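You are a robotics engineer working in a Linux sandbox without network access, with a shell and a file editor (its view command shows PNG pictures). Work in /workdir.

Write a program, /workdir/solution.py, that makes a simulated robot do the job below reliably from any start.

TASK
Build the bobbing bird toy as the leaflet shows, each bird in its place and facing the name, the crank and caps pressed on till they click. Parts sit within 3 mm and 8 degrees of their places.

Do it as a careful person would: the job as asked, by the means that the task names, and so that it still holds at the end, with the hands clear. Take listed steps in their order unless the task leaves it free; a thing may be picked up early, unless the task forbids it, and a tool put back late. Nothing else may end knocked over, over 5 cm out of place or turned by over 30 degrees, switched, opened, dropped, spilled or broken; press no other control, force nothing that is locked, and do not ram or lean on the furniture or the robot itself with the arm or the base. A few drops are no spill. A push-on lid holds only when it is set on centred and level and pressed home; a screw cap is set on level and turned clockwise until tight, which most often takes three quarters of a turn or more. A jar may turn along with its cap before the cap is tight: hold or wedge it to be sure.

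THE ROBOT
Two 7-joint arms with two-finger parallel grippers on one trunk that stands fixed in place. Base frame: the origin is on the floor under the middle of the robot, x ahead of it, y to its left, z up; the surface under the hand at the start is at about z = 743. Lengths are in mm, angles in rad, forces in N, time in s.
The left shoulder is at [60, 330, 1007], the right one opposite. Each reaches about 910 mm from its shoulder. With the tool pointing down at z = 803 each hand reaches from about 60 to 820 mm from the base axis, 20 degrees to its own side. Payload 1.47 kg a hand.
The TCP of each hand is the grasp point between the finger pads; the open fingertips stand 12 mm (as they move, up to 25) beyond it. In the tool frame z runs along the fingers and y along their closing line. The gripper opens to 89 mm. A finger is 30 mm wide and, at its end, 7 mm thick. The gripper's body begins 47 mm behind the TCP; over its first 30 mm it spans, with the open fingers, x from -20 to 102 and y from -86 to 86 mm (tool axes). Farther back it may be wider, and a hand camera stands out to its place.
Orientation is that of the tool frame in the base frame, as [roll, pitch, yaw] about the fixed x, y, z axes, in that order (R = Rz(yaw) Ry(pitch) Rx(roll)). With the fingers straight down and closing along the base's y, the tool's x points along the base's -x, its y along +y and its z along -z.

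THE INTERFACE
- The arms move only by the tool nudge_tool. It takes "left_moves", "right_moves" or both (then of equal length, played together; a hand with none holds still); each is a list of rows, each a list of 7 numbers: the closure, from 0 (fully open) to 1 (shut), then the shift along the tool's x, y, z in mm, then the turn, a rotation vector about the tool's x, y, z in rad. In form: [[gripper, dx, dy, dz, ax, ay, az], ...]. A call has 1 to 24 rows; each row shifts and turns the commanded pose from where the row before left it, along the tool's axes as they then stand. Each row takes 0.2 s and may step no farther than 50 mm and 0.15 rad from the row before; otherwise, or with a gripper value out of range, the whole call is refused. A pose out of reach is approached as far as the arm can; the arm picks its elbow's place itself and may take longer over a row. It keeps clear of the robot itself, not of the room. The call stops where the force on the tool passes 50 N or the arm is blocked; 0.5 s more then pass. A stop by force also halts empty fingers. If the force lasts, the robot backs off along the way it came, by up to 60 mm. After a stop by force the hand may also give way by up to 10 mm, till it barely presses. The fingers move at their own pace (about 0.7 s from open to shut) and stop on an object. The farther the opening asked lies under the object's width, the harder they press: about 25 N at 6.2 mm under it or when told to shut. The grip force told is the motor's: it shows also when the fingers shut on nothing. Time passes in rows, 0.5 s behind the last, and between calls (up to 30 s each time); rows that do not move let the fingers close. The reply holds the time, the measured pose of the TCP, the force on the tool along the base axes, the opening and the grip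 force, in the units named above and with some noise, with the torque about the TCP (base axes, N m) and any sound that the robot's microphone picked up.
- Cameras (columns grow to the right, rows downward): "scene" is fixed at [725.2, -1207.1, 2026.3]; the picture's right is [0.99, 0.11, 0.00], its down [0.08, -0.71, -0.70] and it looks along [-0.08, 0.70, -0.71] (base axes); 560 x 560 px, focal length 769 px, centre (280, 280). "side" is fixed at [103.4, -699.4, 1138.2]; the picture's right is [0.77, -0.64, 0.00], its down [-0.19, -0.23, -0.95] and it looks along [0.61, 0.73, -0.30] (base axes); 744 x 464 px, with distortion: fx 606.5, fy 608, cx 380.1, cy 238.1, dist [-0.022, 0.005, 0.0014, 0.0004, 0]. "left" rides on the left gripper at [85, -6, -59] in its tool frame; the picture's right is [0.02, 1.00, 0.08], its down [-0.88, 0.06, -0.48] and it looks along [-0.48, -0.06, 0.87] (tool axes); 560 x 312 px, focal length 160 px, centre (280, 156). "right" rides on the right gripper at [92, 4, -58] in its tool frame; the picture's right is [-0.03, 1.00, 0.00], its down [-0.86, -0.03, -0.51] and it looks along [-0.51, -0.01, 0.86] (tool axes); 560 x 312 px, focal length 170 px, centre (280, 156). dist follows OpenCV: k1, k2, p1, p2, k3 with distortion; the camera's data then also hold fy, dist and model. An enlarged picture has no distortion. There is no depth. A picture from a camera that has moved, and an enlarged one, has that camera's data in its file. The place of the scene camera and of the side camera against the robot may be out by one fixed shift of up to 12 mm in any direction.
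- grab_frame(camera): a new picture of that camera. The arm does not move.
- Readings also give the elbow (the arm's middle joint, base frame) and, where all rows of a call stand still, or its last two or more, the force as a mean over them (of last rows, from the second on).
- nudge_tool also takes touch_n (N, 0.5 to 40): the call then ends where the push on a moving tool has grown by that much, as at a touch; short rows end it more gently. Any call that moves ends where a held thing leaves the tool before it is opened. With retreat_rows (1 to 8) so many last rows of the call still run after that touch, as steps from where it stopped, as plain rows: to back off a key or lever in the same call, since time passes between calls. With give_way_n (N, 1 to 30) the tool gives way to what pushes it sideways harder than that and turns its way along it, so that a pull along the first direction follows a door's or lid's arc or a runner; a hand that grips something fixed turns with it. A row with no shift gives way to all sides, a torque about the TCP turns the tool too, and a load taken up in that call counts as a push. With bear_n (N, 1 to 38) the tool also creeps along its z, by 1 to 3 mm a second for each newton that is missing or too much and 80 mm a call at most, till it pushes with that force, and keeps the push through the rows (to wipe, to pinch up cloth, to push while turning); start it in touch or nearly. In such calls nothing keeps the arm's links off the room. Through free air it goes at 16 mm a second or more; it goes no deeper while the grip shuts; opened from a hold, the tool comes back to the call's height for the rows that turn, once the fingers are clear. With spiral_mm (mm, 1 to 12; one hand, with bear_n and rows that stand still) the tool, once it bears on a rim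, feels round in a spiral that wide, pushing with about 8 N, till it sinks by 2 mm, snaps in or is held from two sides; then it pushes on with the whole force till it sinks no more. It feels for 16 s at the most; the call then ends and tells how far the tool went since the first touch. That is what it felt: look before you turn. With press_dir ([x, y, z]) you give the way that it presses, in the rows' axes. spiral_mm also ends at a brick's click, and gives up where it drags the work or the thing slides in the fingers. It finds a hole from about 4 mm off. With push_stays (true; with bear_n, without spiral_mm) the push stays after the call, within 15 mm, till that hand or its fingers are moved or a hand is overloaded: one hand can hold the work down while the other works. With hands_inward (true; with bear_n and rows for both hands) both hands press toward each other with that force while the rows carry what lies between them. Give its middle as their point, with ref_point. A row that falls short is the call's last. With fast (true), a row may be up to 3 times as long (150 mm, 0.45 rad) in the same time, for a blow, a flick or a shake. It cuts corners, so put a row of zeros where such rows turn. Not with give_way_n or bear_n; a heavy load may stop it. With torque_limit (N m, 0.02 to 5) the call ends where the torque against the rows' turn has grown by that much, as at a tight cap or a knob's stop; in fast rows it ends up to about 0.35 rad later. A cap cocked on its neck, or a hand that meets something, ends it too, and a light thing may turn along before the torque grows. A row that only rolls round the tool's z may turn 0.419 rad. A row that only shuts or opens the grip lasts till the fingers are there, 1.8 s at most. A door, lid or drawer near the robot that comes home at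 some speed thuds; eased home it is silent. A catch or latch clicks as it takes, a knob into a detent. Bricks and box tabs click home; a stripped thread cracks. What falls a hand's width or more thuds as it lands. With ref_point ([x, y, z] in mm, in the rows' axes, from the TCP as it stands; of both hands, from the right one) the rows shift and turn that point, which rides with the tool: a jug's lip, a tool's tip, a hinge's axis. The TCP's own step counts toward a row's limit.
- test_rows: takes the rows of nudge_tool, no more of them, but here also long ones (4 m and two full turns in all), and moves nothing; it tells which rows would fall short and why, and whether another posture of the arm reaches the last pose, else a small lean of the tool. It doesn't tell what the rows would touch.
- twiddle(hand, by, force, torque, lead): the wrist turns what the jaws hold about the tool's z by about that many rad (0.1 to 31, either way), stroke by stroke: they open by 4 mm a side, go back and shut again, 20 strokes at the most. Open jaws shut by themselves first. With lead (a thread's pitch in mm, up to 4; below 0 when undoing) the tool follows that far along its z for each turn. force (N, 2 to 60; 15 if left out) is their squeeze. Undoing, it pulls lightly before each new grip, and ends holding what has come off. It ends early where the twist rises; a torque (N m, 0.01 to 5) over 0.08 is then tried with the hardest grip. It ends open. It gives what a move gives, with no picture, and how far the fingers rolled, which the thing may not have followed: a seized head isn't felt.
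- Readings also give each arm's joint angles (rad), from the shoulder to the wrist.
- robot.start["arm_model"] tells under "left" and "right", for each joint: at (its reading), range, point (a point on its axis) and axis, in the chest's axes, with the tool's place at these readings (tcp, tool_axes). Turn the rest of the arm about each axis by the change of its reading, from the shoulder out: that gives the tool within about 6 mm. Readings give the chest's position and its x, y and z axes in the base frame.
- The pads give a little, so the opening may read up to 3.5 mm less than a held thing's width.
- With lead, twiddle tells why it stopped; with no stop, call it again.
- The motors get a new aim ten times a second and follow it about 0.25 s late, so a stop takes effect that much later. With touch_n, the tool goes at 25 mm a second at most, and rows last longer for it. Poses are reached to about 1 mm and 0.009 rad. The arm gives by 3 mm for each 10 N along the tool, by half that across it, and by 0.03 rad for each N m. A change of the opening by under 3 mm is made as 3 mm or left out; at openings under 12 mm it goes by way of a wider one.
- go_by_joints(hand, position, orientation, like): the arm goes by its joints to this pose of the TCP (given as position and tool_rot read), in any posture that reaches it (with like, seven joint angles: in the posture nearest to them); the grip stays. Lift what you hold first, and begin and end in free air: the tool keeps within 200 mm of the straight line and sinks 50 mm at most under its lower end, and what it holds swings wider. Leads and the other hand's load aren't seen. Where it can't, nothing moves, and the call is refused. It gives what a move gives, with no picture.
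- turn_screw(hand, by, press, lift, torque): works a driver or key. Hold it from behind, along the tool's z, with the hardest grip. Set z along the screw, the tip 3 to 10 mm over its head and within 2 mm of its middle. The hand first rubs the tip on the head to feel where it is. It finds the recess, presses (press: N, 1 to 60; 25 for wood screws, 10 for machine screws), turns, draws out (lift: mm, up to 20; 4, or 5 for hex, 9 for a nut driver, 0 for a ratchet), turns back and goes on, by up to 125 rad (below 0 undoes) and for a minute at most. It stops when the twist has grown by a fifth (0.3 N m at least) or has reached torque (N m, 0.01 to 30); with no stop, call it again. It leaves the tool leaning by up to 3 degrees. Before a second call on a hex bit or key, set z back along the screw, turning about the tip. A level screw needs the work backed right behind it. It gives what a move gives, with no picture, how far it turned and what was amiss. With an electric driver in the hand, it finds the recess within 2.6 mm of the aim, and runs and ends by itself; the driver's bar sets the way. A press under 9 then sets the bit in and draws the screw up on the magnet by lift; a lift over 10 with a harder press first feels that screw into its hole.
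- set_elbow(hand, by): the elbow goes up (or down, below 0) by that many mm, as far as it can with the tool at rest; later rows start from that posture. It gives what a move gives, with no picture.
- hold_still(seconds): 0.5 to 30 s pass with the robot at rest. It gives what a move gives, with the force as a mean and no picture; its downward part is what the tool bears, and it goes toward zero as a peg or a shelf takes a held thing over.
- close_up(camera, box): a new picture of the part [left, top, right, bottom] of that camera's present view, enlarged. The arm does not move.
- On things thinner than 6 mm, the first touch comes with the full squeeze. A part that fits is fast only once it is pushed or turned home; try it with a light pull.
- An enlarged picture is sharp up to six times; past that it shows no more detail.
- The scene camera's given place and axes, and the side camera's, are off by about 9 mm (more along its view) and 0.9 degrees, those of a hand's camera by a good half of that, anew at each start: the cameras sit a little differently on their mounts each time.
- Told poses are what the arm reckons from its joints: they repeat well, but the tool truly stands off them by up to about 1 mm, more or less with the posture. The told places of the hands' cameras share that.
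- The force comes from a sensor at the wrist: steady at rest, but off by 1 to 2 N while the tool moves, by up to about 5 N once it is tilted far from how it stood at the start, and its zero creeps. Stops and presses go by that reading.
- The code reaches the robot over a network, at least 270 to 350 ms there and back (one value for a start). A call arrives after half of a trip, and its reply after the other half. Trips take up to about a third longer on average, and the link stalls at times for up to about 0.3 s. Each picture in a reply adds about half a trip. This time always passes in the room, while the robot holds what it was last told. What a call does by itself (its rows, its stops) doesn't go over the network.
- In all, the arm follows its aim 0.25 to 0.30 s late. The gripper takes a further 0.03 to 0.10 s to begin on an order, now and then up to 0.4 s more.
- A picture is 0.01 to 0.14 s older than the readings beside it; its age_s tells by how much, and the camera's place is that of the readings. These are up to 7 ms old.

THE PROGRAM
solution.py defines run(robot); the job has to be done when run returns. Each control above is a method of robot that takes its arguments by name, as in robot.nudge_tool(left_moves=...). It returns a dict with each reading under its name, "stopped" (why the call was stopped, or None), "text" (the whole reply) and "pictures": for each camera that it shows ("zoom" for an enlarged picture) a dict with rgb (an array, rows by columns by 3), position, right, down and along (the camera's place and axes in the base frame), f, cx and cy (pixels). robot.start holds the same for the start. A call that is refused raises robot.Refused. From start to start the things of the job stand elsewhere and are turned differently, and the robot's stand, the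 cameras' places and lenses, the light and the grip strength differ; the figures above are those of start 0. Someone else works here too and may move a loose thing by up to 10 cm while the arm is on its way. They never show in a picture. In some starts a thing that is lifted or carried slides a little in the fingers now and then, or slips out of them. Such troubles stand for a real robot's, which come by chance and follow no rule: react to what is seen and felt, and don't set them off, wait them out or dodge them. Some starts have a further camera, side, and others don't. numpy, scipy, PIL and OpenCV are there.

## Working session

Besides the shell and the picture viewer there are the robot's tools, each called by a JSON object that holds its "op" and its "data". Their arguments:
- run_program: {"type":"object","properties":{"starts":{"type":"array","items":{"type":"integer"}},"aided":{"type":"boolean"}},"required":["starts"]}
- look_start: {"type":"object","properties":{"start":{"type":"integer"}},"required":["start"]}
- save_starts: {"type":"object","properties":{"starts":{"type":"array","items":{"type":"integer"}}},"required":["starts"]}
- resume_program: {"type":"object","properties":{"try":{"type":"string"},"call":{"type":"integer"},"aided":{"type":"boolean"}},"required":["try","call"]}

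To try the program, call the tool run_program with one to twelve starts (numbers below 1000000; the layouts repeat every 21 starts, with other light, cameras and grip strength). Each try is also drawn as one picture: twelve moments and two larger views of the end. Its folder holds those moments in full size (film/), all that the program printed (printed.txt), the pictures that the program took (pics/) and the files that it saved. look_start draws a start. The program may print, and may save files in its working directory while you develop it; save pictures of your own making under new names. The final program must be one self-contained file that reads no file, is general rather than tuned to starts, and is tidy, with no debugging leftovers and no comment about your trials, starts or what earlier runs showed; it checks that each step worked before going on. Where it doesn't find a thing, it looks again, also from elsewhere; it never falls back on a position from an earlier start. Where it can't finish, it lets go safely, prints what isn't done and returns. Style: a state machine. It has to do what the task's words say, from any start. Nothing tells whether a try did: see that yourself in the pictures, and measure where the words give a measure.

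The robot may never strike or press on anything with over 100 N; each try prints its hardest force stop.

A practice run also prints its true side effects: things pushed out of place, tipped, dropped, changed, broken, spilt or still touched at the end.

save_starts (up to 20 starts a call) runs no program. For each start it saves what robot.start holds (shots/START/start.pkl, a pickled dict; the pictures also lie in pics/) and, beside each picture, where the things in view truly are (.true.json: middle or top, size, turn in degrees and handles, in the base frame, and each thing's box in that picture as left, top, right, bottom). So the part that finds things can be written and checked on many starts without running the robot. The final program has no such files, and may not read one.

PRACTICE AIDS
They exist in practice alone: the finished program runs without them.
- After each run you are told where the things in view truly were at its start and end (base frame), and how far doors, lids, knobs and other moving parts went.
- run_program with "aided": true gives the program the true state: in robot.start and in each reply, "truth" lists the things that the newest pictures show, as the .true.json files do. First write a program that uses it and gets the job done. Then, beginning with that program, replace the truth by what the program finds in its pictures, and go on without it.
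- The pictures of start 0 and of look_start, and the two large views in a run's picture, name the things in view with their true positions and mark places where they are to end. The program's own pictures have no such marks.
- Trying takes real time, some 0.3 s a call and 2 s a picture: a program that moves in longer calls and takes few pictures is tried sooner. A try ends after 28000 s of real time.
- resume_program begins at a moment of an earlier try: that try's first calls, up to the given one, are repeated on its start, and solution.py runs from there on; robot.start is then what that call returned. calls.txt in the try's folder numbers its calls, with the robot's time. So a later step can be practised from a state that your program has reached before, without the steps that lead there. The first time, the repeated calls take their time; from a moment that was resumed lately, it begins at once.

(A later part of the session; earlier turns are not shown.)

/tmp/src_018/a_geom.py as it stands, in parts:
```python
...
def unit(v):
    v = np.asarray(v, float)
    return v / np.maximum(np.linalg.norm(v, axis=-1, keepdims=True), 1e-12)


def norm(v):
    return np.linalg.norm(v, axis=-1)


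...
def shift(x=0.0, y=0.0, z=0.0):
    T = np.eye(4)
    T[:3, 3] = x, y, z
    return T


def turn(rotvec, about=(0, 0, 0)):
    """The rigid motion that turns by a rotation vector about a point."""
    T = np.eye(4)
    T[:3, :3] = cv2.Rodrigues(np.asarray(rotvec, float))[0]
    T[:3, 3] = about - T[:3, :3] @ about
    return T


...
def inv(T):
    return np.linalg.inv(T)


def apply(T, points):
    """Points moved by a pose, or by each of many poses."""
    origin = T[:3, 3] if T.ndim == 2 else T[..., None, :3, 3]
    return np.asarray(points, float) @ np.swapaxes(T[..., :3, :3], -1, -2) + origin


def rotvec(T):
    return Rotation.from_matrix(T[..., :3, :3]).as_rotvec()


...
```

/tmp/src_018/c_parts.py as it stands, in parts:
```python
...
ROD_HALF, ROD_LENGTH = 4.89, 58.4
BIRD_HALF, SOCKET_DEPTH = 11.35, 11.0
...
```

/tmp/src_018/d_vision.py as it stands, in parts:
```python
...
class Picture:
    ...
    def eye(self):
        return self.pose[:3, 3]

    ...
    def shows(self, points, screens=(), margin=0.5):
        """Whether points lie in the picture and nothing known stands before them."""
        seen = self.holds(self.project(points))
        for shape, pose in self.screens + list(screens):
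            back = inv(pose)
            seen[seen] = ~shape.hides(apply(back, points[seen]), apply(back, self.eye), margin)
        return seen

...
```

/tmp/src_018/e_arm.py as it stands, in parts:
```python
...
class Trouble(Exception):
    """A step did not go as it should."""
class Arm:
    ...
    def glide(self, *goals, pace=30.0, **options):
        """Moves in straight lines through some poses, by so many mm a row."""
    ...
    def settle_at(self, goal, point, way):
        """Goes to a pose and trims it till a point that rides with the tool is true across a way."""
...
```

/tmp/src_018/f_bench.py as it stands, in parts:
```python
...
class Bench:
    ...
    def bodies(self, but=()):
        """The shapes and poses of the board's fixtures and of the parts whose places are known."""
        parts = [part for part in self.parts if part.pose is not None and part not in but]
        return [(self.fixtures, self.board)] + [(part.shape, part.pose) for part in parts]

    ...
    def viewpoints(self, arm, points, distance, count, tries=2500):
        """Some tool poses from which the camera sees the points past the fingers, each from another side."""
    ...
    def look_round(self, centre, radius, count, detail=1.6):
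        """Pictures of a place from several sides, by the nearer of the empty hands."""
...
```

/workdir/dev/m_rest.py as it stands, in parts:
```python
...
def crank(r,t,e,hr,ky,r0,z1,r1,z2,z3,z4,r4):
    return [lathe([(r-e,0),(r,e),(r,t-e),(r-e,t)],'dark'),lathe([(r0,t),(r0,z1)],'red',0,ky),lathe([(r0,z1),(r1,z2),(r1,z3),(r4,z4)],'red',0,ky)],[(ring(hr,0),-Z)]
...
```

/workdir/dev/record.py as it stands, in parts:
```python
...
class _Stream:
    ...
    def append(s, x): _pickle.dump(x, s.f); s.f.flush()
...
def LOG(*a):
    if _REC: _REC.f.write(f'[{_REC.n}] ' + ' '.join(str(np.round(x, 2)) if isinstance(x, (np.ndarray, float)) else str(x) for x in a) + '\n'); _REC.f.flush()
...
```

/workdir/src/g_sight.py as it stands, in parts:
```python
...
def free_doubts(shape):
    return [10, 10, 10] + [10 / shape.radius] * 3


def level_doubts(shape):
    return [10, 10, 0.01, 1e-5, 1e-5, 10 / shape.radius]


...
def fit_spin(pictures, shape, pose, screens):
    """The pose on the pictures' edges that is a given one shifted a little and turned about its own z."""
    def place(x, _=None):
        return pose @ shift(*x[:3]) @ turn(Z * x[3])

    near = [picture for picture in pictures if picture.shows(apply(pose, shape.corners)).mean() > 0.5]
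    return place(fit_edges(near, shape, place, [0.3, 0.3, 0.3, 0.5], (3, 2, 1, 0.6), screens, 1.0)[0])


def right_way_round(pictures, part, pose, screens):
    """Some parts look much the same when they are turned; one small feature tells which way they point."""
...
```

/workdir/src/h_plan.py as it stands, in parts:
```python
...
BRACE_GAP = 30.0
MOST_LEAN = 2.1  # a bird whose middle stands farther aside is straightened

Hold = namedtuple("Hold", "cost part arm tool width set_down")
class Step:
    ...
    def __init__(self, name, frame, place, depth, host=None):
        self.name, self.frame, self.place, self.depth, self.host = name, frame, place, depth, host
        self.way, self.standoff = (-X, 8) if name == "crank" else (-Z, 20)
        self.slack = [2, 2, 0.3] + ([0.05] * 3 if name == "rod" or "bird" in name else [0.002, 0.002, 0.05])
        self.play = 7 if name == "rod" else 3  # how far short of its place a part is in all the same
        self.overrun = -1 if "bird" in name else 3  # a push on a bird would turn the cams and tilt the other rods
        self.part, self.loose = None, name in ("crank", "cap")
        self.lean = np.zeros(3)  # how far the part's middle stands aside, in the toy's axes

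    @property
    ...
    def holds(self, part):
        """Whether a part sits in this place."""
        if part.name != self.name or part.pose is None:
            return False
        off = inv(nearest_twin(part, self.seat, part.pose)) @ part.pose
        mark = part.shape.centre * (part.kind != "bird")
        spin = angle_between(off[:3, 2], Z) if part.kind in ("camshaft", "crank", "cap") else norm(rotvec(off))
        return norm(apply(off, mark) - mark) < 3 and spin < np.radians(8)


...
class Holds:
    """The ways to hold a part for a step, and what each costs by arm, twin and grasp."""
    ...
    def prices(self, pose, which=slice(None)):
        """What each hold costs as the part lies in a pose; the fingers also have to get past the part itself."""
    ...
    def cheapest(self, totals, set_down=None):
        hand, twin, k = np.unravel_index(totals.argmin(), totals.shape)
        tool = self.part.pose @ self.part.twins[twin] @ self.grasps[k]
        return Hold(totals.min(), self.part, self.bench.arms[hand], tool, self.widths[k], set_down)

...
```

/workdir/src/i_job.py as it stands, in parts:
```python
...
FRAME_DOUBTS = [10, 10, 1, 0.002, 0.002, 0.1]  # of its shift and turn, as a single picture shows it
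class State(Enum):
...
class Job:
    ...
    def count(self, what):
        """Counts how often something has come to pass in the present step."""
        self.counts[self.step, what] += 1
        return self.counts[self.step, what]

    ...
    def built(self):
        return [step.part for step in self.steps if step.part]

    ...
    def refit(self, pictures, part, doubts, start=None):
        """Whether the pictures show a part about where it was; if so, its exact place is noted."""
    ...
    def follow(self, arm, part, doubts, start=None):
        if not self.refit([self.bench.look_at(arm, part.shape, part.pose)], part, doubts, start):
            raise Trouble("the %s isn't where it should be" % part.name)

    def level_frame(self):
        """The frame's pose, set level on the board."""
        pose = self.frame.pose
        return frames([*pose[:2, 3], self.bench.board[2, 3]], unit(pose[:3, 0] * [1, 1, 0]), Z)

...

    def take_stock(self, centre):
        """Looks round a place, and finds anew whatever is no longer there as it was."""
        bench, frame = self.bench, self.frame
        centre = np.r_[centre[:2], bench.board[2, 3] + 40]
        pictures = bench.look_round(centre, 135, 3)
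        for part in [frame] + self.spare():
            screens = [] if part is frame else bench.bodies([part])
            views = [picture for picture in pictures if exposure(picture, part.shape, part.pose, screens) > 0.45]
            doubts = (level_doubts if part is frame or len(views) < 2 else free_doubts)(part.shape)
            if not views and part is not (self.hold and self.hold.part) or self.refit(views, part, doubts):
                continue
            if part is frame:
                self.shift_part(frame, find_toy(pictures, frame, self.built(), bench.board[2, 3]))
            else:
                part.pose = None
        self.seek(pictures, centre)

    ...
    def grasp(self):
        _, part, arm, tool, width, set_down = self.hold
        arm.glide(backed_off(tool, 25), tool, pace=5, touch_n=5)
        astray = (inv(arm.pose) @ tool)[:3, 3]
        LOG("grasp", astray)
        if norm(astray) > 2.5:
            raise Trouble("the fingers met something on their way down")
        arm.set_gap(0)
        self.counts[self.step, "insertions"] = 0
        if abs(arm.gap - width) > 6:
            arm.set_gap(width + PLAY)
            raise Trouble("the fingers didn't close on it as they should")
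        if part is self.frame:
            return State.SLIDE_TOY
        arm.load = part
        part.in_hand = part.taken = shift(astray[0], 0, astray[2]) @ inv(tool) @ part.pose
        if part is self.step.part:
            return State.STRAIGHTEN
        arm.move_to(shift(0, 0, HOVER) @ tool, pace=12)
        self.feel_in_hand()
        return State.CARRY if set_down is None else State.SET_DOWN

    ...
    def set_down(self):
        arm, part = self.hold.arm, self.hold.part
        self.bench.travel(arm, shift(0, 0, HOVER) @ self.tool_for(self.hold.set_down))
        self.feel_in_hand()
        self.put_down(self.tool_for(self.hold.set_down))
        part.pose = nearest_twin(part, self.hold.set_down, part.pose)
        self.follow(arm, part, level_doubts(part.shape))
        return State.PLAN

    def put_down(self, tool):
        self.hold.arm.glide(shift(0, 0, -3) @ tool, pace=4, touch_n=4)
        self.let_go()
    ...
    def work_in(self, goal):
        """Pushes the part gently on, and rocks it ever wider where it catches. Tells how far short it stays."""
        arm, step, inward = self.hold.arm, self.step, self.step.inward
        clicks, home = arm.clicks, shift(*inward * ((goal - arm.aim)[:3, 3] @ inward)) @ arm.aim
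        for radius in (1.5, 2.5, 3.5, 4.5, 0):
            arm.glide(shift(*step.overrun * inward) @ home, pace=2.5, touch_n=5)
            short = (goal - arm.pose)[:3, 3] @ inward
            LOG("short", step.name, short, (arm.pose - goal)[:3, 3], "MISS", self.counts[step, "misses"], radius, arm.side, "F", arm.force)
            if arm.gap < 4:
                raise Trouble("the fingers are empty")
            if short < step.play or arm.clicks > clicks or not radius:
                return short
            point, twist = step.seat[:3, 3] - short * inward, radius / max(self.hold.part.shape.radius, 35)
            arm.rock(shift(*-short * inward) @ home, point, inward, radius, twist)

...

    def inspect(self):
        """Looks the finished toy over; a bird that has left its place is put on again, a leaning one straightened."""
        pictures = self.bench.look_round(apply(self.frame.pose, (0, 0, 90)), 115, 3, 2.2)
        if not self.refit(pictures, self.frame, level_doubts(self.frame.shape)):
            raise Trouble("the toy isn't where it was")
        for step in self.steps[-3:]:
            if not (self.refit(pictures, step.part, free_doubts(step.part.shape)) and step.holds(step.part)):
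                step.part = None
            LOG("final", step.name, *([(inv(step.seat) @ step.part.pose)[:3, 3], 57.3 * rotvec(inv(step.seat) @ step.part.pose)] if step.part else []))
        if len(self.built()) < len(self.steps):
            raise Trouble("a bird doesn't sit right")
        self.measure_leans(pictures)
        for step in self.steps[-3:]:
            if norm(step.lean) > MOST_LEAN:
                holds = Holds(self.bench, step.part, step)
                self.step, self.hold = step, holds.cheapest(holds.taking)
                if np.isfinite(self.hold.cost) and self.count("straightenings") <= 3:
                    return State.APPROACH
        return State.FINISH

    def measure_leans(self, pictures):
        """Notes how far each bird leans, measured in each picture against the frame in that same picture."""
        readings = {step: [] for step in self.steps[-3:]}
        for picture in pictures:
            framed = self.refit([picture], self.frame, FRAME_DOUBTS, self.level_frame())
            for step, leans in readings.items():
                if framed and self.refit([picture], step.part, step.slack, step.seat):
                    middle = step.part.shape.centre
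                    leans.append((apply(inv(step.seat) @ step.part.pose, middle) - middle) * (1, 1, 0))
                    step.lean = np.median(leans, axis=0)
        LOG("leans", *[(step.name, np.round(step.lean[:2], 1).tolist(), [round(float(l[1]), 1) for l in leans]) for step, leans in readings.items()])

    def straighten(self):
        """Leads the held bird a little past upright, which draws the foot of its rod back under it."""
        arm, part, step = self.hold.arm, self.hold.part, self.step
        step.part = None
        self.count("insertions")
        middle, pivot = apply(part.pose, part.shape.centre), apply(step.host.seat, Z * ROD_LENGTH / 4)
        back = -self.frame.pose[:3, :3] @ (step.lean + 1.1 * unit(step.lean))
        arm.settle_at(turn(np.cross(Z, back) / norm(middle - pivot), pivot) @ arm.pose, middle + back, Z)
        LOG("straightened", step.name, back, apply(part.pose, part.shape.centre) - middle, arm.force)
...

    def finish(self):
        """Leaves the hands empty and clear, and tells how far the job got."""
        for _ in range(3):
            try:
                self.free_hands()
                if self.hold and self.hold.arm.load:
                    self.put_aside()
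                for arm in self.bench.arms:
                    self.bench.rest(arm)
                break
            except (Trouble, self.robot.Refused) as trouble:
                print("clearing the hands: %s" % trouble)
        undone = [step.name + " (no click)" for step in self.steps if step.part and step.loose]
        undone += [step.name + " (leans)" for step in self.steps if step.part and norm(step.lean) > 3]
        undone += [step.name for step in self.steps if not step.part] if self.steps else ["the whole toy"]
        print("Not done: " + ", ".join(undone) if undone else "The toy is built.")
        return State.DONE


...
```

```bash
cd /workdir && cat src/f_bench.py; cat /tmp/spin.py; cat dev/mkresume.py; cat dev/build.sh; cat dev/final.py
```

```text
# --------------------------------------------------------------------------- the bench

WORK_PLACE = np.array([640.0, 0.0, 752.0])  # before the robot, a board's thickness above the table
HARDEST_PRESS = 41.0


class Terrain:
    """A height map, by the millimetre, of all that a hand has to stay above."""

    ORIGIN, SIZE = np.array([100, -850]), np.array([1000, 1700])

    def __init__(self, heights, bodies):
        self.heights, self.grown = np.float32(heights + np.zeros(self.SIZE, np.float32)), {}
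        for bulk, pose in bodies:
            for solid in bulk.solids:
                corners, planes = apply(pose, solid.corners)[:, :2] - self.ORIGIN, solid.planes @ inv(pose)
                low, high = np.clip([corners.min(0), corners.max(0) + 1], 0, self.SIZE).astype(int)
                x, y = np.ogrid[low[0]:high[0], low[1]:high[1]]
                top, bottom = 1e6, -1e6
                for a, b, c, d in planes:
                    level = -(a * (x + self.ORIGIN[0]) + b * (y + self.ORIGIN[1]) + d) / (c + 1e-9)
                    top, bottom = (np.minimum(top, level), bottom) if c > -1e-9 else (top, np.maximum(bottom, level))
                self.heights[x, y] = np.maximum(self.heights[x, y], np.where(top >= bottom, top, 0))

    def height(self, points, margin=0):
        """The greatest height within a margin (mm) round each point."""
        if margin not in self.grown:
            form = cv2.MORPH_ELLIPSE if margin < 20 else cv2.MORPH_RECT
            self.grown[margin] = cv2.dilate(self.heights, cv2.getStructuringElement(form, (2 * margin + 1,) * 2))
        cells = np.clip((points[..., :2] + (0.5 - self.ORIGIN)).astype(int), 0, self.SIZE - 1)
        return self.grown[margin][cells[..., 0], cells[..., 1]]

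    def room(self, points, margin):
        """How far the lowest of some points stays above it."""
        return (points[..., 2] - self.height(points, margin)).min(-1)

    def clears(self, points, radius):
        """Whether balls round all of some points stay above it."""
        return self.room(points, radius) > radius


def surroundings(scale, leeway):
    """The room that is left to the leaflet behind the board and to whatever stands beside it."""
    depth = BOARD_HALF[0] * scale + 24 - leeway
    leaflet = [(depth + x, y, z) for y in (-260, 290) for x, z in ((0, -20), (0, 0), (143, 270), (290, 270))]
    heap = [(64 + 3 * leeway, -20), (64 + 3 * leeway, 2 * leeway), (44 + 3 * leeway, 31 + 2 * leeway)]
    return Bulk([Solid(leaflet), lathe(heap, None, -76, -450, 12), box((-250, 400), (-900, -530), (-20, 300)),
                 box((-900, 400), (555, 1000), (-20, 1500)), box((depth + 158, 600), (-900, 900), (-20, 1500))])


def ball_points(centre, radius):
    return centre + radius * unit([p for p in itertools.product((-1, 0, 1), repeat=3) if any(p)])


class Bench:
    """Both arms and what is known of the things before them; moves the hands about safely."""

    def __init__(self, robot):
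        self.arms = [Arm(robot, "left"), Arm(robot, "right")]
        self.chance = np.random.default_rng(0)
        self.parts = []
        self.cramped = False  # whether the hands have to make do with less leeway
        self.set_board(shift(*WORK_PLACE), 1.0, unknown_height=115)

    def set_board(self, pose, scale, unknown_height=0.0):
        """Notes where the board lies; until the parts are found, anything up to some height may be on it."""
        self.board, self.scale, self.fixtures = pose, scale, fixtures_shape(scale)
        slab = Bulk([box(*np.outer(BOARD_HALF * scale, (-1, 1)), (-20, 0))])
        self.floor = Terrain(pose[2, 3] - BOARD_THICKNESS * scale, [(slab, pose)])
        self.grounds = [Terrain(self.floor.heights + unknown_height, [(surroundings(scale, leeway), pose)]).heights
                        for leeway in (12, 0)]

    def other(self, arm):
        return self.arms[1 - self.arms.index(arm)]

    def bodies(self, but=()):
        """The shapes and poses of the board's fixtures and of the parts whose places are known."""
        parts = [part for part in self.parts if part.pose is not None and part not in but]
        return [(self.fixtures, self.board)] + [(part.shape, part.pose) for part in parts]

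    def terrain(self, but=()):
        return Terrain(self.grounds[self.cramped], self.bodies([*but, *(arm.load for arm in self.arms)]))

    def grounded(self, part):
        """A part's pose, lifted by as much as it seems to be sunk into the board or the table."""
        corners = apply(part.pose, part.shape.corners)
        return shift(0, 0, max(self.floor.height(corners).min() - corners[:, 2].min(), 0)) @ part.pose

    def elbow_room(self, arm, joints, other_joints):
        """The least distance between the two arms."""
        mine, theirs = arm_places(arm.shoulder, joints)[1], arm_places(self.other(arm).shoulder, other_joints)[1]
        return np.min(norm(mine[:, None, :3] - theirs[:, :3]) - mine[:, 3:] - theirs[:, 3])

    def travel(self, arm, goal, make_room=True):
        """Takes a hand to a pose: up as far as needed, across by the joints, and down."""
        terrain, other, points = self.terrain(), self.other(arm), arm.outer_points()
        for level in np.arange(min(arm.pose[2, 3], goal[2, 3]), self.board[2, 3] + 480, 20):
            start, end = arm.raised(arm.pose, level), arm.raised(goal, level)
            now, first, last = solve_joints(arm.shoulder, np.array([arm.pose, start, end]))[0]
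            way = np.linspace(arm.joints + wrap(first - now), last, 25)
            tools, balls = map(np.array, zip(*(arm_places(arm.shoulder, joints) for joints in way)))
            if terrain.room(apply(tools, points), 12).min() > 12 and terrain.clears(balls[:, 1, :3], WRIST_RADIUS - 10):
                break
        else:
            raise Trouble("no free way for the %s hand" % arm.side)
        crowded = min(self.elbow_room(arm, joints, other.joints) for joints in way[::2]) < 10
        if crowded and make_room:
            self.rest(other)
        if start[2, 3] > arm.pose[2, 3] + 1:
            arm.move_to(start)
        arm.swing_to(end)
        if end[2, 3] > goal[2, 3] + 1:
            arm.move_to(goal, pace=10, touch_n=10)

    def resting_pose(self, arm):
        """Out of the other hand's way, with the camera toward the board."""
        place = (430, self.board[1, 3] / 2 + 320 * arm.sign, self.board[2, 3] + 300)
        return frames(place, unit((-0.7, 0.7 * arm.sign, 0)), -Z) @ turn(-0.3 * Y)

    def rest(self, arm):
        if norm(arm.pose[:3, 3] - self.resting_pose(arm)[:3, 3]) > 20:
            self.travel(arm, self.resting_pose(arm), make_room=False)

    def viewpoints(self, arm, points, distance, count, tries=2500):
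        """Some tool poses from which the camera sees the points past the fingers, each from another side."""
        axis = unit(np.c_[self.chance.uniform(-0.5, 0.5, (tries, 2)), -np.ones(tries)])
        tools = frames(0.0, unit(np.cross(axis, self.chance.normal(size=(tries, 3)))), axis)
        top, bottom = -np.arctan(arm.lens.centre[1] / arm.lens.f), 0.2
        aims = self.chance.normal((0, (top + bottom) / 2), (0.2, 0.08), (tries, 2))
        aims = apply(arm.mount, distance * unit(np.c_[np.tan(aims), np.ones(tries)]))
        tools[:, :3, 3] = points.mean(0) - np.einsum("nij,nj->ni", tools[:, :3, :3], aims)
        terrain = self.terrain()
        tools = tools[arm.strain(tools, terrain) < 0.8]
        tools = tools[terrain.room(apply(tools, arm.hand(arm.gap)[1][::4]), 12) > 30]
        if not len(tools):
            raise Trouble("the %s hand finds no place to look from" % arm.side)
        cameras = tools @ arm.mount
        local, rays = apply(inv(cameras), points), unit(points - cameras[:, None, :3, 3])
        rise = np.arctan2(local[..., 1], local[..., 2])
        worth = (rise > top) * (rise < bottom) * np.clip(-3 * rays[..., 2] - 1.3, 0.01, 1)
        novelty, chosen = np.full(worth.shape, 2.0), []
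        for _ in range(count):
            k = np.argmax(np.sum(worth * novelty, axis=1) * (1 + 0.1 * rays[..., 2].mean(1)))
            apart = norm(rays - rays[k]) + norm(tools[:, None, :3, 2] - tools[k, :3, 2])
            novelty = np.minimum(novelty, apart + 2 * (1 - worth[k]))
            chosen.append(k)
        rolls = solve_joints(arm.shoulder, tools[chosen])[0][:, 6]
        return tools[chosen][np.argsort(rolls * np.sign(rolls.mean() - arm.joints[6]))]

    def vantage(self, arm, tool, parts, points):
        """A tool pose with a free way to a given one, from which neither hand nor load hides some parts and points."""
        terrain, bulk, tools = self.terrain(), apply(tool, arm.outer_points()), [tool]
        for rise, aside in itertools.product((0, 30), grid((-90, 90), (-90, 90), 30)):
            pose, way = shift(*aside + rise * Z) @ tool, np.linspace(0 * aside, aside, 9)[:, None] + rise * Z
            if terrain.room(bulk + way, 10).min() > 10 and arm.strain(pose, terrain) <= max(arm.strain(tool), 1):
                tools.append(pose)

        def worth(pose):
            view = arm.view_from(pose)
            shares = [exposure(view, part.shape, part.pose, self.bodies([part, arm.load])) for part in parts]
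            shares.append(view.shows(points, self.bodies([*parts, arm.load])).mean() ** 2)
            return np.sum(np.sqrt(shares)) - norm((pose - tool)[:3, 3]) / 200

        return max(tools, key=worth)

    def look(self, arm, points, detail=0.0):
        picture, other = arm.look(points, detail), self.other(arm)
        picture.screens.append((other.hand(other.gap)[0], other.pose))
        return picture

    def look_at(self, arm, shape, pose, margin=12):
        return self.look(arm, np.vstack([apply(pose, shape.corners) + step for step in ball_points(0, margin)]))

    def look_round(self, centre, radius, count, detail=1.6):
        """Pictures of a place from several sides, by the nearer of the empty hands."""
        arm = min(self.arms, key=lambda arm: (bool(arm.load), norm(centre - arm.shoulder)))
        points, pictures = ball_points(centre, radius), []
        self.rest(self.other(arm))
        arm.set_gap(WIDEST_GAP)
        for pose in self.viewpoints(arm, points, 110 + 1.4 * radius, count):
            self.travel(arm, pose)
            pictures.append(self.look(arm, points, detail))
        return pictures


def press_home(pushes, travel):
    """Pushes harder step by step till something clicks, and eases off again.

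    Each push is an arm, a point and a way. The first one presses, and may go so many mm; a second holds against it.
    """
    anchors, (presser, _, inward) = {arm: arm.pose for arm, _, _ in pushes}, pushes[0]
    clicks, sideways = presser.clicks, np.zeros(3)
    for force in range(8, 70, 5):
        play({arm: straight_way(arm.aim, arm.pushing(anchors[arm], point, force * way + sideways), 3)
              for arm, point, way in pushes})
        gone = sum((arm.pose - anchors[arm])[:3, 3] @ way for arm, _, way in pushes)
        felt = -presser.force @ inward
        LOG("press", force, felt, gone, *[(arm.pose - anchors[arm])[:3, 3] for arm in anchors])
        if presser.clicks > clicks or presser.stopped or felt > HARDEST_PRESS or gone > travel:
            break
        if len(pushes) == 1:
            sideways += 0.6 * (presser.force + felt * inward)
    play({arm: straight_way(arm.aim, arm.pose, 5) for arm in anchors})
import sys; sys.dont_write_bytecode=True
exec(open('/workdir/dev/env.py').read())
def LOG(*a): pass
import re
def spin_of(pics,part,seat,scr):
    best=None
    for a in (-24,-8,8,24):
        place=lambda x,_=None: seat@shift(*x[:3])@turn(Z*(np.radians(a)+x[3]))
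        x=fit_edges(pics,part.shape,place,[1,.5,2,.5],(3,2,1,.6),scr,0.01)[0]; sc=outline_found(pics,part.shape,place(x),scr)
        if best is None or sc>best[0]: best=(sc,a+np.degrees(x[3]))
    return best
for s in sys.argv[1:]:
    R=rec(s); line=s[4:]
    for m in re.finditer(r'\[(\d+)\] check (\w+)',open(f'/workdir/runs/{s}/log.txt').read()):
        n=int(m[1]); job=restore(R,n,'PLAN'); p=views(R,job,n-1,n-1)[0]
        job.refit([p],job.frame,FRAME_DOUBTS,job.level_frame()); line+=' |'+m[2][:3]
        P={q.kind:q for q in job.bench.parts}
        if m[2] in('camshaft','crank'): line+=' S%.0f'%spin_of([p],P['camshaft'],job.steps[0].seat,job.bench.bodies([P['camshaft']]))[1]
        scr=job.bench.bodies([P['crank']]); seat=job.steps[1].seat
        if m[2]!='camshaft' and p.shows(apply(seat,np.array([[5,-12.6,24.],[-5,-12.6,24.]])*job.bench.scale),scr+[(Bulk(P['crank'].shape.solids[:1]),seat)]).all(): line+=' %.0f'%spin_of([p],P['crank'],seat,scr)[1]
    print(line,flush=True)
"""usage: mkresume.py RUN CALL STATE [extra.py]: builds solution.py that goes on from a dumped state."""
import sys,base64,zlib,subprocess
exec(open('/workdir/dev/env.py').read())
R=rec(sys.argv[1]); n=int(sys.argv[2]); state=sys.argv[3]
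key=[k for k in R['keep'] if k[0]<=n and state==k[1]][-1]; print(key)
st=dict(R['start']); st['pictures']={k:dict(v,rgb=np.zeros_like(np.asarray(v['rgb'],np.uint8))) for k,v in st['pictures'].items() if k in('left','right')}
blob=base64.b64encode(zlib.compress(pickle.dumps((st,R['keep'][key])))).decode()
code='''
import base64 as _b64, zlib as _zl
_ST, _K = _pickle.loads(_zl.decompress(_b64.b64decode("%s")))
def _resumed(robot):
    now = robot.start; robot.start = _ST; K = _K
    job = Job(robot); b = job.bench; b.set_board(K['board'], K['scale']); b.parts = []
    for kind, paint, pose, ih in K['parts']:
        p = Part(kind, b.scale, paint); p.pose, p.in_hand, p.taken = pose, ih, ih; b.parts.append(p)
    job.frame = b.parts[0]; P = lambda i: None if i is None else b.parts[i]
    for a, (m, tm, tint, cl, load, *_) in zip(b.arms, K['arms']):
        a.set_mount(m); a.mat_tint = tint; a.closure = cl; a.load = P(load); a.note(now); a.aim = a.pose
    names = {v: k for k, v in BIRD_NAMES.items()}
    job.steps = building_steps(job.frame, [names[s[0]] for s in K['steps'][-3:]], b.scale)
    for s, (_, i, l) in zip(job.steps, K['steps']): s.part = P(i); s.loose = l
    job.step = None if K['step'] is None else job.steps[K['step']]
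    if K['hold']:
        h = K['hold']; job.hold = Hold(h[0], P(h[1]), b.arms[h[2]], *h[3:]); job.lookout = job.hold.arm.pose
    job.goal = K['goal']
    return job
def _run(robot): job = _resumed(robot); job.state = State.%s; job.run()
'''%(blob,state)
os.makedirs('/tmp/x',exist_ok=True); open('/tmp/x/resume.py','w').write(code)
subprocess.run(['sh','/workdir/dev/build.sh','/tmp/x/resume.py',*sys.argv[4:]])
cd /workdir; cat src/*.py dev/record.py "$@" > solution.py; python -m py_compile solution.py; rm -rf __pycache__
import glob,re,ast
text=''.join(open(f).read() for f in sorted(glob.glob('/workdir/src/*.py')))
text=''.join(l for l in text.splitlines(True) if not re.match(r'\s*(LOG|SHOW|DUMP)\(',l))
text=re.sub(r'\n+(# -{20,})',r'\n\n\n\1',text)
text=re.sub(r'\n{4,}','\n\n\n',text).rstrip()+'\n'
tree=ast.parse(text)
assert not re.search(r'\b(LOG|SHOW|DUMP|TEST|_REC|_tb|open)\(',text)
for k,l in enumerate(text.splitlines(),1):
    if len(l)>120 or l!=l.rstrip(): print('line',k,l)
words=re.findall(r'[A-Za-z_]\w*',text)
names={n.name for n in ast.walk(tree) if isinstance(n,(ast.FunctionDef,ast.ClassDef))}|{n.id for n in ast.walk(tree) if isinstance(n,ast.Name) and isinstance(n.ctx,ast.Store)}|{n.attr for n in ast.walk(tree) if isinstance(n,ast.Attribute) and isinstance(n.ctx,ast.Store)}
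loads={n.id for n in ast.walk(tree) if isinstance(n,ast.Name) and isinstance(n.ctx,ast.Load)}|{n.attr for n in ast.walk(tree) if isinstance(n,ast.Attribute) and isinstance(n.ctx,ast.Load)}
print('never read:',sorted(n for n in names-loads if n.upper() not in loads))
for f in ast.walk(tree):
    if isinstance(f,ast.FunctionDef):
        st={n.id for n in ast.walk(f) if isinstance(n,ast.Name) and isinstance(n.ctx,ast.Store)}|{a.arg for a in f.args.args}; ld={n.id for n in ast.walk(f) if isinstance(n,ast.Name) and isinstance(n.ctx,ast.Load)}
        if st-ld-{'_','self'}: print('unused in',f.name,st-ld-{'_','self'})
open('/workdir/solution.py','w').write(text); print(len(text.splitlines()),'lines')
```

```bash
cd /workdir && cp -r src /tmp/src_021b && cat > /tmp/e1.py <<'EOF'
import sys; sys.dont_write_bytecode=True
exec(open('/workdir/dev/ed.py').read())
J,H,F,G='src/i_job.py','src/h_plan.py','src/f_bench.py','src/g_sight.py'
def rep(f,a,b):
    t=open(f).read(); assert t.count(a)==1,(f,a,t.count(a)); open(f,'w').write(t.replace(a,b))
rep(H,'MOST_LEAN = 2.1  # a bird whose middle stands farther aside is straightened\n',
      'MOST_ASIDE, MOST_TURNED = 3.0, np.radians(8)  # how far from its place a part may sit\n')
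rep(H,'''        self.lean = np.zeros(3)  # how far the part's middle stands aside, in the toy's axes
''','''        self.askew = 0.0           # what share of its allowance the part takes up in the finished toy
        self.righting = np.eye(4)  # the motion that mends that, in the part's axes
''')
rep(H,'return norm(apply(off, mark) - mark) < 3 and spin < np.radians(8)','return norm(apply(off, mark) - mark) < MOST_ASIDE and spin < MOST_TURNED')
rep(F,'''    def viewpoints(self, arm, points, distance, count, tries=2500):
        """Some tool poses from which the camera sees the points past the fingers, each from another side."""''',
'''    def viewpoints(self, arm, points, distance, count, side=Z, tries=2500):
        """Some tool poses, well apart, from which the camera sees one side of the points past the fingers."""''')
rep(F,'worth = (rise > top) * (rise < bottom) * np.clip','worth = (rise > top) * (rise < bottom) * (rays @ side < 0) * np.clip')
rep(F,'''    def look_round(self, centre, radius, count, detail=1.6):
        """Pictures of a place from several sides, by the nearer of the empty hands."""''',
'''    def look_round(self, centre, radius, count, detail=1.6, side=Z):
        """Pictures of one side of a place from several directions, by the nearer of the empty hands."""''')
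rep(F,'110 + 1.4 * radius, count):','110 + 1.4 * radius, count, side):')
rep(G,'[0.3, 0.3, 0.3, 0.5], (3, 2, 1, 0.6)','[0.3, 0.3, 1, 0.5], (3, 2, 1, 0.6)')
rep(J,'''    def take_stock(self, centre):''','''    def follow_crank(self, crank):
        """Measures how the crank is turned about its axis, from the side on which its knob shows."""
        pictures = self.bench.look_round(apply(crank.pose, crank.shape.centre), 50, 2, side=crank.pose[:3, 2])
        start = right_way_round(pictures, crank, crank.pose, self.bench.bodies([crank]))
        if not self.refit(pictures, crank, level_doubts(crank.shape), start):
            raise Trouble("the crank isn't where it should be")

    def take_stock(self, centre):''')
rep(J,'''            return State.SLIDE_TOY
        arm.load = part
        part.in_hand = part.taken = shift(astray[0], 0, astray[2]) @ inv(tool) @ part.pose
        if part is self.step.part:
            return State.STRAIGHTEN
''','''            return State.SLIDE_TOY
        if part is self.step.part:
            return State.STRAIGHTEN
        arm.load = part
        part.in_hand = part.taken = shift(astray[0], 0, astray[2]) @ inv(tool) @ part.pose
''')
rep(J,'''        self.follow(arm, part, level_doubts(part.shape))
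        return State.PLAN
''','''        self.follow(arm, part, level_doubts(part.shape))
        if part.kind == "crank":
            self.follow_crank(part)
        return State.PLAN
''')
rep(J,'''        for radius in (1.5, 2.5, 3.5, 4.5, 0):
            arm.glide(shift(*step.overrun * inward) @ home, pace=2.5, touch_n=5)''',
'''        for overrun, radius in zip((step.overrun, 3, 3, 3, 3), (1.5, 2.5, 3.5, 4.5, 0)):
            arm.glide(shift(*overrun * inward) @ home, pace=2.5, touch_n=5)''')
t=open(J).read()
a=t.index('    def inspect(self):'); b=t.index('    def finish(self):')
t=t[:a]+'''    def inspect(self):
        """Looks the finished toy over: a bird that has left its place is put on again, a part askew set straight."""
        pictures = self.bench.look_round(apply(self.frame.pose, (0, 0, 90)), 115, 3, 2.2)
        if not self.refit(pictures, self.frame, level_doubts(self.frame.shape)):
            raise Trouble("the toy isn't where it was")
        for step in self.steps[-3:]:
            if not (self.refit(pictures, step.part, free_doubts(step.part.shape)) and step.holds(step.part)):
                step.part = None
            LOG("final", step.name, *([(inv(step.seat) @ step.part.pose)[:3, 3], 57.3 * rotvec(inv(step.seat) @ step.part.pose)] if step.part else []))
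        if len(self.built()) < len(self.steps):
            raise Trouble("a bird doesn't sit right")
        self.measure_leans(pictures, self.steps[-3:])
        self.measure_spin(self.steps[1])
        for step in self.steps:
            if step.askew > 0.7:
                holds = Holds(self.bench, step.part, step)
                self.step, self.hold = step, holds.cheapest(holds.taking + holds.prices(step.part.pose @ step.righting))
                LOG("askew", step.name, step.askew, self.hold.cost, self.hold.arm.side, self.hold.tool[:3, 1:].T.ravel())
                if np.isfinite(self.hold.cost) and self.count("straightenings") <= 3:
                    return State.APPROACH
        return State.FINISH

    def measure_leans(self, pictures, steps):
        """Notes how far each bird leans, measured in each picture against the frame in that same picture.

        Its righting leads it a little past upright, which draws the foot of its rod back under it.
        """
        readings, pivot = {step: [] for step in steps}, Z * (SOCKET_DEPTH - 0.75 * ROD_LENGTH)
        for picture in pictures:
            framed = self.refit([picture], self.frame, FRAME_DOUBTS, self.level_frame())
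            for step, leans in readings.items():
                if framed and self.refit([picture], step.part, step.slack, step.seat):
                    middle = step.part.shape.centre
                    leans.append((apply(inv(step.seat) @ step.part.pose, middle) - middle) * (1, 1, 0))
                    lean = np.median(leans, axis=0)
                    step.askew = norm(lean) / MOST_ASIDE
                    step.righting = turn(np.cross(lean + 1.1 * unit(lean), Z) / norm(middle - pivot), pivot)
        LOG("leans", *[(step.name, round(3 * float(step.askew), 1), [round(float(l[1]), 1) for l in leans]) for step, leans in readings.items()])

    def measure_spin(self, step):
        """Notes how far the work on rods and birds has turned the shaft, as the crank shows it."""
        step.part.pose = step.seat
        self.follow_crank(step.part)
        spin = rotvec(inv(step.seat) @ step.part.pose)[2]
        step.askew, step.righting = abs(spin) / MOST_TURNED, turn(-Z * np.clip(spin, -0.7, 0.7))
        LOG("spin", 57.3 * spin)

    def straighten(self):
        """Turns the gripped crank back, or leads the gripped bird upright; come what may, the fingers then open."""
        arm, part = self.hold.arm, self.hold.part
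        grasp, part.pose = inv(part.pose) @ arm.pose, part.pose @ self.step.righting
        with suppress(Trouble, self.robot.Refused):
            arm.settle_at(part.pose @ grasp, apply(part.pose, part.shape.centre), Z)
        LOG("straightened", self.step.name, arm.force)
        return State.RELEASE

'''+t[b:]
open(J,'w').write(t)
rep(J,'''[step.name + " (leans)" for step in self.steps if step.part and norm(step.lean) > 3]''','''[step.name + " (askew)" for step in self.steps if step.part and step.askew > 1]''')
EOF
python /tmp/e1.py && grep -n "INSPECT" runs/021_start145/log.txt runs/021_start141/log.txt; tail -25 runs/021_start145/log.txt; tail -22 runs/021_start145/calls.txt
```

```text
runs/021_start145/log.txt:514:[362] == INSPECT
runs/021_start145/log.txt:563:[387] == INSPECT
runs/021_start145/log.txt:613:[411] == INSPECT
runs/021_start141/log.txt:570:[368] == INSPECT
  [420] 749s go_by r [513.2, -137.4, 998.0] F[-0.1, 0.2, 0.4] gap 88.8  
[422] refit frame 0.83 [ 0.29 -1.28  0.  ] [0.   0.   0.07]
[422] refit red bird 0.92 [ 0.95  1.95 -0.5 ] [-1.55  1.24  0.33]
[422] final red bird [-0.78  1.01 -0.45] [-2.01 -0.29  0.17]
[422] refit white bird 0.91 [ 1.82 -0.39 -0.28] [0.92 1.9  0.11]
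[422] final white bird [-0.5   0.29 -0.22] [-0.15 -0.29  0.02]
[422] refit green bird 0.91 [1.04 0.72 1.13] [-0.12 -0.97 -0.3 ]
[422] final green bird [-0.34 -0.3   1.27] [ 0.11 -0.37 -0.61]
[422] refit frame 0.82 [ 0.48 -0.26  0.87] [-0.32 -0.43 -0.11]
[422] refit red bird 0.93 [-0.25 -0.01  0.43] [-0.32  0.41  0.17]
[422] refit white bird 0.9 [-0.09  0.35  0.16] [ 0.46  0.91 -0.08]
[422] refit green bird 0.96 [ 0.39 -0.19 -1.12] [0.44 0.28 0.27]
[422] refit frame 0.85 [-0.68 -0.24 -0.51] [0.4  0.71 0.02]
[422] refit red bird 0.96 [-0.18  0.33 -0.15] [ 0.28 -1.08 -0.1 ]
[422] refit white bird 0.94 [ 0.06  0.09 -0.1 ] [-0.34 -1.38  0.21]
[422] refit green bird 0.94 [-0.75  0.51  0.  ] [-0.73 -0.93 -0.15]
[422] refit frame 0.8 [0.56 1.26 0.15] [-0.3  -0.31 -0.02]
[422] refit red bird 0.91 [-0.29 -1.62  0.08] [ 0.48  0.44 -0.13]
[422] refit white bird 0.92 [-0.77 -1.75 -0.08] [0.1  0.66 0.12]
[422] refit green bird 0.88 [ 0.32 -1.37 -0.16] [ 0.41  0.45 -0.18]
[422] leans ('red bird', [-0.8, 1.5], [1.6, 1.3, 1.5]) ('white bird', [-0.9, 0.2], [0.2, 0.2, -0.0]) ('green bird', [-0.4, -0.1], [0.1, -0.8, -0.1])
[422] == FINISH
  [423] 753s nudge l [429.9, 305.4, 1041.8] F[0.2, 0.3, 0.4] gap 31.5  
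  [424] 754s nudge r [513.3, -137.4, 998.1] F[0.0, 0.1, 0.4] gap 88.8  
  [425] 760s go_by r [430.1, -334.4, 1042.0] F[-0.2, 0.1, 0.6] gap 88.8  
404 721.8 s nudge_tool
405 722.8 s nudge_tool
406 724.7 s nudge_tool
407 725.8 s nudge_tool
408 727.2 s nudge_tool
409 729.5 s nudge_tool
410 729.9 s close_up
411 730.6 s close_up
412 734.9 s go_by_joints
413 736.2 s nudge_tool
414 738.8 s go_by_joints
415 739.1 s close_up
416 739.6 s close_up
417 745.2 s go_by_joints
418 745.5 s close_up
419 746.1 s close_up
420 748.7 s go_by_joints
421 749.1 s close_up
422 749.6 s close_up
423 752.6 s nudge_tool
424 753.7 s nudge_tool
425 759.7 s go_by_joints
```

```bash
cd /workdir && tail -1 runs/021_start141/calls.txt; tail -2 runs/021_start141/log.txt; python dev/mkresume.py 021_start145 362 INSPECT
```

```text
381 734.8 s go_by_joints
  [380] 728s nudge r [666.7, -111.1, 1004.7] F[-0.6, 0.0, 0.1] gap 88.7  
  [381] 735s go_by r [430.4, -328.8, 1047.7] F[-0.5, -0.8, 0.5] gap 88.7  
(362, 'INSPECT')
```

{"op": "resume_program", "data": {"try": "021_start145", "call": 362}}

```text
start 145: the program ran to its end; ended at 732 s after 48 calls; force stops 0; side effects: none; picture: runs/022_start145/film.png
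truly, at the start (base frame, mm): toy frame middle [564.0, -26.0, 789.0], turned -107.0 degrees; camshaft middle [707.0, -32.0, 765.0], turned 0.0 degrees; guide deck middle [489.0, 162.0, 751.0], turned 82.0 degrees; push rod middle [691.0, 248.0, 770.0], turned -178.0 degrees; whittled bird middle [759.0, -175.0, 765.0], turned -73.0 degrees; push rod middle [691.0, 201.0, 770.0], turned 90.0 degrees; whittled bird middle [749.0, -282.0, 765.0], turned 136.0 degrees; push rod middle [692.0, 154.0, 770.0], turned -88.0 degrees; whittled bird middle [607.0, -310.0, 765.0], turned 129.0 degrees; acorn cap middle [731.0, 271.0, 751.0], turned -138.0 degrees; acorn cap middle [753.0, 133.0, 751.0], turned -136.0 degrees; crank disc middle [558.0, -231.0, 761.0], turned 1.0 degrees; bobbing bird toy project board middle [623.0, -29.0, 749.0], turned -90.0 degrees
truly, at the end (base frame, mm): toy frame middle [566.0, -25.0, 789.0], turned -108.0 degrees; camshaft middle [565.0, -28.0, 786.0], turned -18.0 degrees; guide deck middle [566.0, -25.0, 818.0], turned -108.0 degrees; push rod middle [566.0, -25.0, 826.0], turned 162.0 degrees; whittled bird middle [582.0, 19.0, 872.0], turned -108.0 degrees; push rod middle [580.0, 20.0, 831.0], turned 72.0 degrees; whittled bird middle [568.0, -26.0, 867.0], turned -108.0 degrees; push rod middle [551.0, -69.0, 827.0], turned -108.0 degrees; whittled bird middle [554.0, -71.0, 869.0], turned -108.0 degrees; acorn cap middle [608.0, 45.0, 836.0], turned -161.0 degrees; acorn cap middle [559.0, -106.0, 836.0], turned -158.0 degrees; crank disc middle [534.0, -124.0, 785.0], turned -18.0 degrees; duster middle [549.0, -472.0, 750.0], its own corners [[636.0, -474.0, 731.0], [524.0, -536.0, 731.0], [551.0, -424.0, 731.0], [613.0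, -458.0, 769.0]], 18% lying open
Not done: crank (askew)
sim 732 s, real 78 s, cpu 12 s, calls 48, peak 246 MB
```

```bash
cd /workdir && grep -v "refit .* bird" runs/022_start145/log.txt | cut -c1-200
```

```text
[0] == INSPECT
  [1] 650s nudge r [549.6, -69.5, 958.2] F[0.1, 0.5, -0.2] gap 88.8  
  [2] 652s go_by r [528.0, -82.5, 1019.9] F[0.4, 0.0, 0.5] gap 88.8  
  [5] 658s go_by r [559.2, 35.0, 1019.1] F[0.2, 0.0, 0.5] gap 88.8  
  [8] 662s go_by r [601.4, -57.1, 1028.3] F[-0.3, 0.2, 0.3] gap 88.8  
[10] refit frame 0.83 [ 0.01 -0.22 -0.  ] [ 0.    0.   -0.02]
[10] final red bird [-0.17 -0.84 -0.4 ] [1.2  0.19 0.04]
[10] final white bird [ 0.4  -0.71 -0.69] [ 1.5  -0.12  0.04]
[10] final green bird [-0.04 -1.34  0.46] [ 2.3  -0.08 -0.06]
[10] refit frame 0.81 [-0.21  0.14 -0.15] [ 0.05 -0.01  0.04]
[10] refit frame 0.9 [-0.06 -0.96  0.13] [ 0.18  0.15 -0.08]
[10] refit frame 0.84 [ 0.37 -0.34  0.66] [-0.09 -0.13  0.02]
[10] leans ('red bird', 1.7, [-1.4, -1.4, -1.6]) ('white bird', 1.5, [-1.7, -1.3, -1.4]) ('green bird', 2.8, [-1.9, -2.6, -2.6])
  [11] 666s nudge r [601.3, -56.8, 1028.7] F[-0.3, -0.1, 0.0] gap 88.8  
  [12] 668s go_by r [582.4, -153.8, 888.0] F[0.0, 0.1, 0.8] gap 88.8  
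  [14] 672s go_by r [424.3, -154.6, 853.9] F[0.1, 0.2, 0.3] gap 88.8  
[15] refit crank 0.87 [-0.32  1.99 -0.11] [ -7.36 -22.99   0.1 ]
[15] spin 24.14
[15] askew crank 3.02 inf left [   0.87   -0.28    0.41    0.39   -0.12   -0.91  527.43 -124.5   798.22]
[15] askew green bird 0.94 0.1 right [  0.31   0.95  -0.     0.03  -0.01  -1.   548.17 -68.57 886.55]
[15] == APPROACH
  [16] 677s nudge r [424.5, -154.7, 853.8] F[0.0, 0.4, 0.4] gap 31.9  
  [17] 678s nudge r [425.0, -154.2, 874.0] F[0.1, 0.6, 0.5] gap 31.9  
  [18] 684s go_by r [548.5, -68.1, 957.0] F[0.1, 0.7, 0.4] gap 31.9  
[19] == GRASP
  [20] 688s nudge r [547.9, -68.4, 886.1] F[0.1, 0.6, 0.5] gap 31.9 {'touch_n': 5} 
[20] grasp [ 0.19 -0.09 -0.46]
  [21] 690s nudge r [548.0, -68.5, 887.4] F[0.0, 0.0, 0.6] gap 21.6  
[21] == STRAIGHTEN
  [22] 691s nudge r [552.7, -71.9, 887.6] F[-0.2, 0.6, 0.3] gap 21.6  
[22] settle [-0.78 -0.02  0.  ] [ 1.09 -0.68 -0.09]
  [23] 692s nudge r [551.7, -71.3, 887.3] F[0.3, 0.3, 0.5] gap 21.6  
[23] settle [ 0.21 -0.61  0.  ] [ 1.39  0.27 -1.09]
  [24] 693s nudge r [552.1, -72.8, 887.3] F[-0.1, 0.7, 0.4] gap 21.6  
[24] settle [-0.18  0.88  0.  ] [ 1.09 -0.68 -0.09]
  [25] 694s nudge r [551.1, -72.0, 887.2] F[0.1, 0.7, 0.4] gap 21.6  
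[25] settle [0.81 0.09 0.  ] [ 1.39  0.27 -0.09]
[25] straightened green bird [0.1 0.7 0.4]
[25] == RELEASE
  [26] 695s nudge r [551.2, -72.1, 887.2] F[0.1, 0.8, 0.5] gap 21.6  
  [27] 697s nudge r [551.2, -72.1, 887.3] F[0.1, 0.8, 0.5] gap 31.5  
  [28] 699s nudge r [551.0, -72.6, 958.0] F[0.4, -0.3, 0.4] gap 31.5  
[29] refit frame 0.77 [ 0.02  1.31 -0.59] [-0.12  0.16  0.09]
[30] check green bird [ 0.42 -0.14  0.19]
[30] == PLAN
[30] == INSPECT
  [31] 702s nudge r [550.9, -72.3, 957.7] F[0.4, -0.1, 0.3] gap 88.8  
  [32] 705s go_by r [550.3, -17.4, 1037.8] F[0.1, 0.0, 0.5] gap 88.8  
  [35] 708s go_by r [547.7, -78.6, 1022.5] F[0.1, 0.2, 0.0] gap 88.8  
  [38] 714s go_by r [463.9, 58.4, 980.8] F[-0.4, 0.6, 0.4] gap 88.8  
[40] refit frame 0.83 [-0.17 -0.88  0.  ] [ 0.    0.   -0.04]
[40] final red bird [-0.59 -0.35 -0.78] [0.64 0.16 0.16]
[40] final white bird [-0.25 -0.43 -0.65] [0.4  0.03 0.28]
[40] final green bird [-0.2  -0.16  0.37] [ 0.21 -0.2   0.12]
[40] refit frame 0.78 [-0.03  0.68  0.62] [ 0.14 -0.1  -0.  ]
[40] refit frame 0.88 [-0.07 -1.19 -0.9 ] [ 0.13  0.17 -0.1 ]
[40] refit frame 0.77 [0.09 0.27 0.17] [-0.22 -0.27  0.16]
[40] leans ('red bird', 1.3, [-0.5, -0.8, -0.6]) ('white bird', 0.9, [-0.4, -0.3, -0.8]) ('green bird', 0.9, [0.0, -0.6, 0.2])
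  [41] 718s nudge r [463.9, 58.2, 980.9] F[-0.4, 0.5, 0.5] gap 88.8  
  [42] 720s go_by r [435.4, -98.8, 863.9] F[0.1, 0.4, 0.0] gap 88.8  
  [44] 723s go_by r [503.7, -143.7, 909.1] F[-0.3, 0.4, 0.2] gap 88.8  
[45] refit crank 0.87 [ 0.24  2.09 -0.17] [ -6.62 -20.88   0.26]
[45] spin 21.91
[45] askew crank 2.74 inf left [   0.89   -0.28    0.37    0.36   -0.11   -0.93  528.5  -124.43  797.77]
[45] == FINISH
  [46] 726s nudge l [430.2, 304.9, 1042.8] F[0.5, 0.4, 0.2] gap 19.1  
  [47] 729s nudge r [503.4, -143.8, 959.0] F[-0.1, 0.0, 0.2] gap 88.8  
  [48] 732s go_by r [430.2, -334.7, 1043.0] F[-0.3, 0.5, 0.5] gap 88.8  
```

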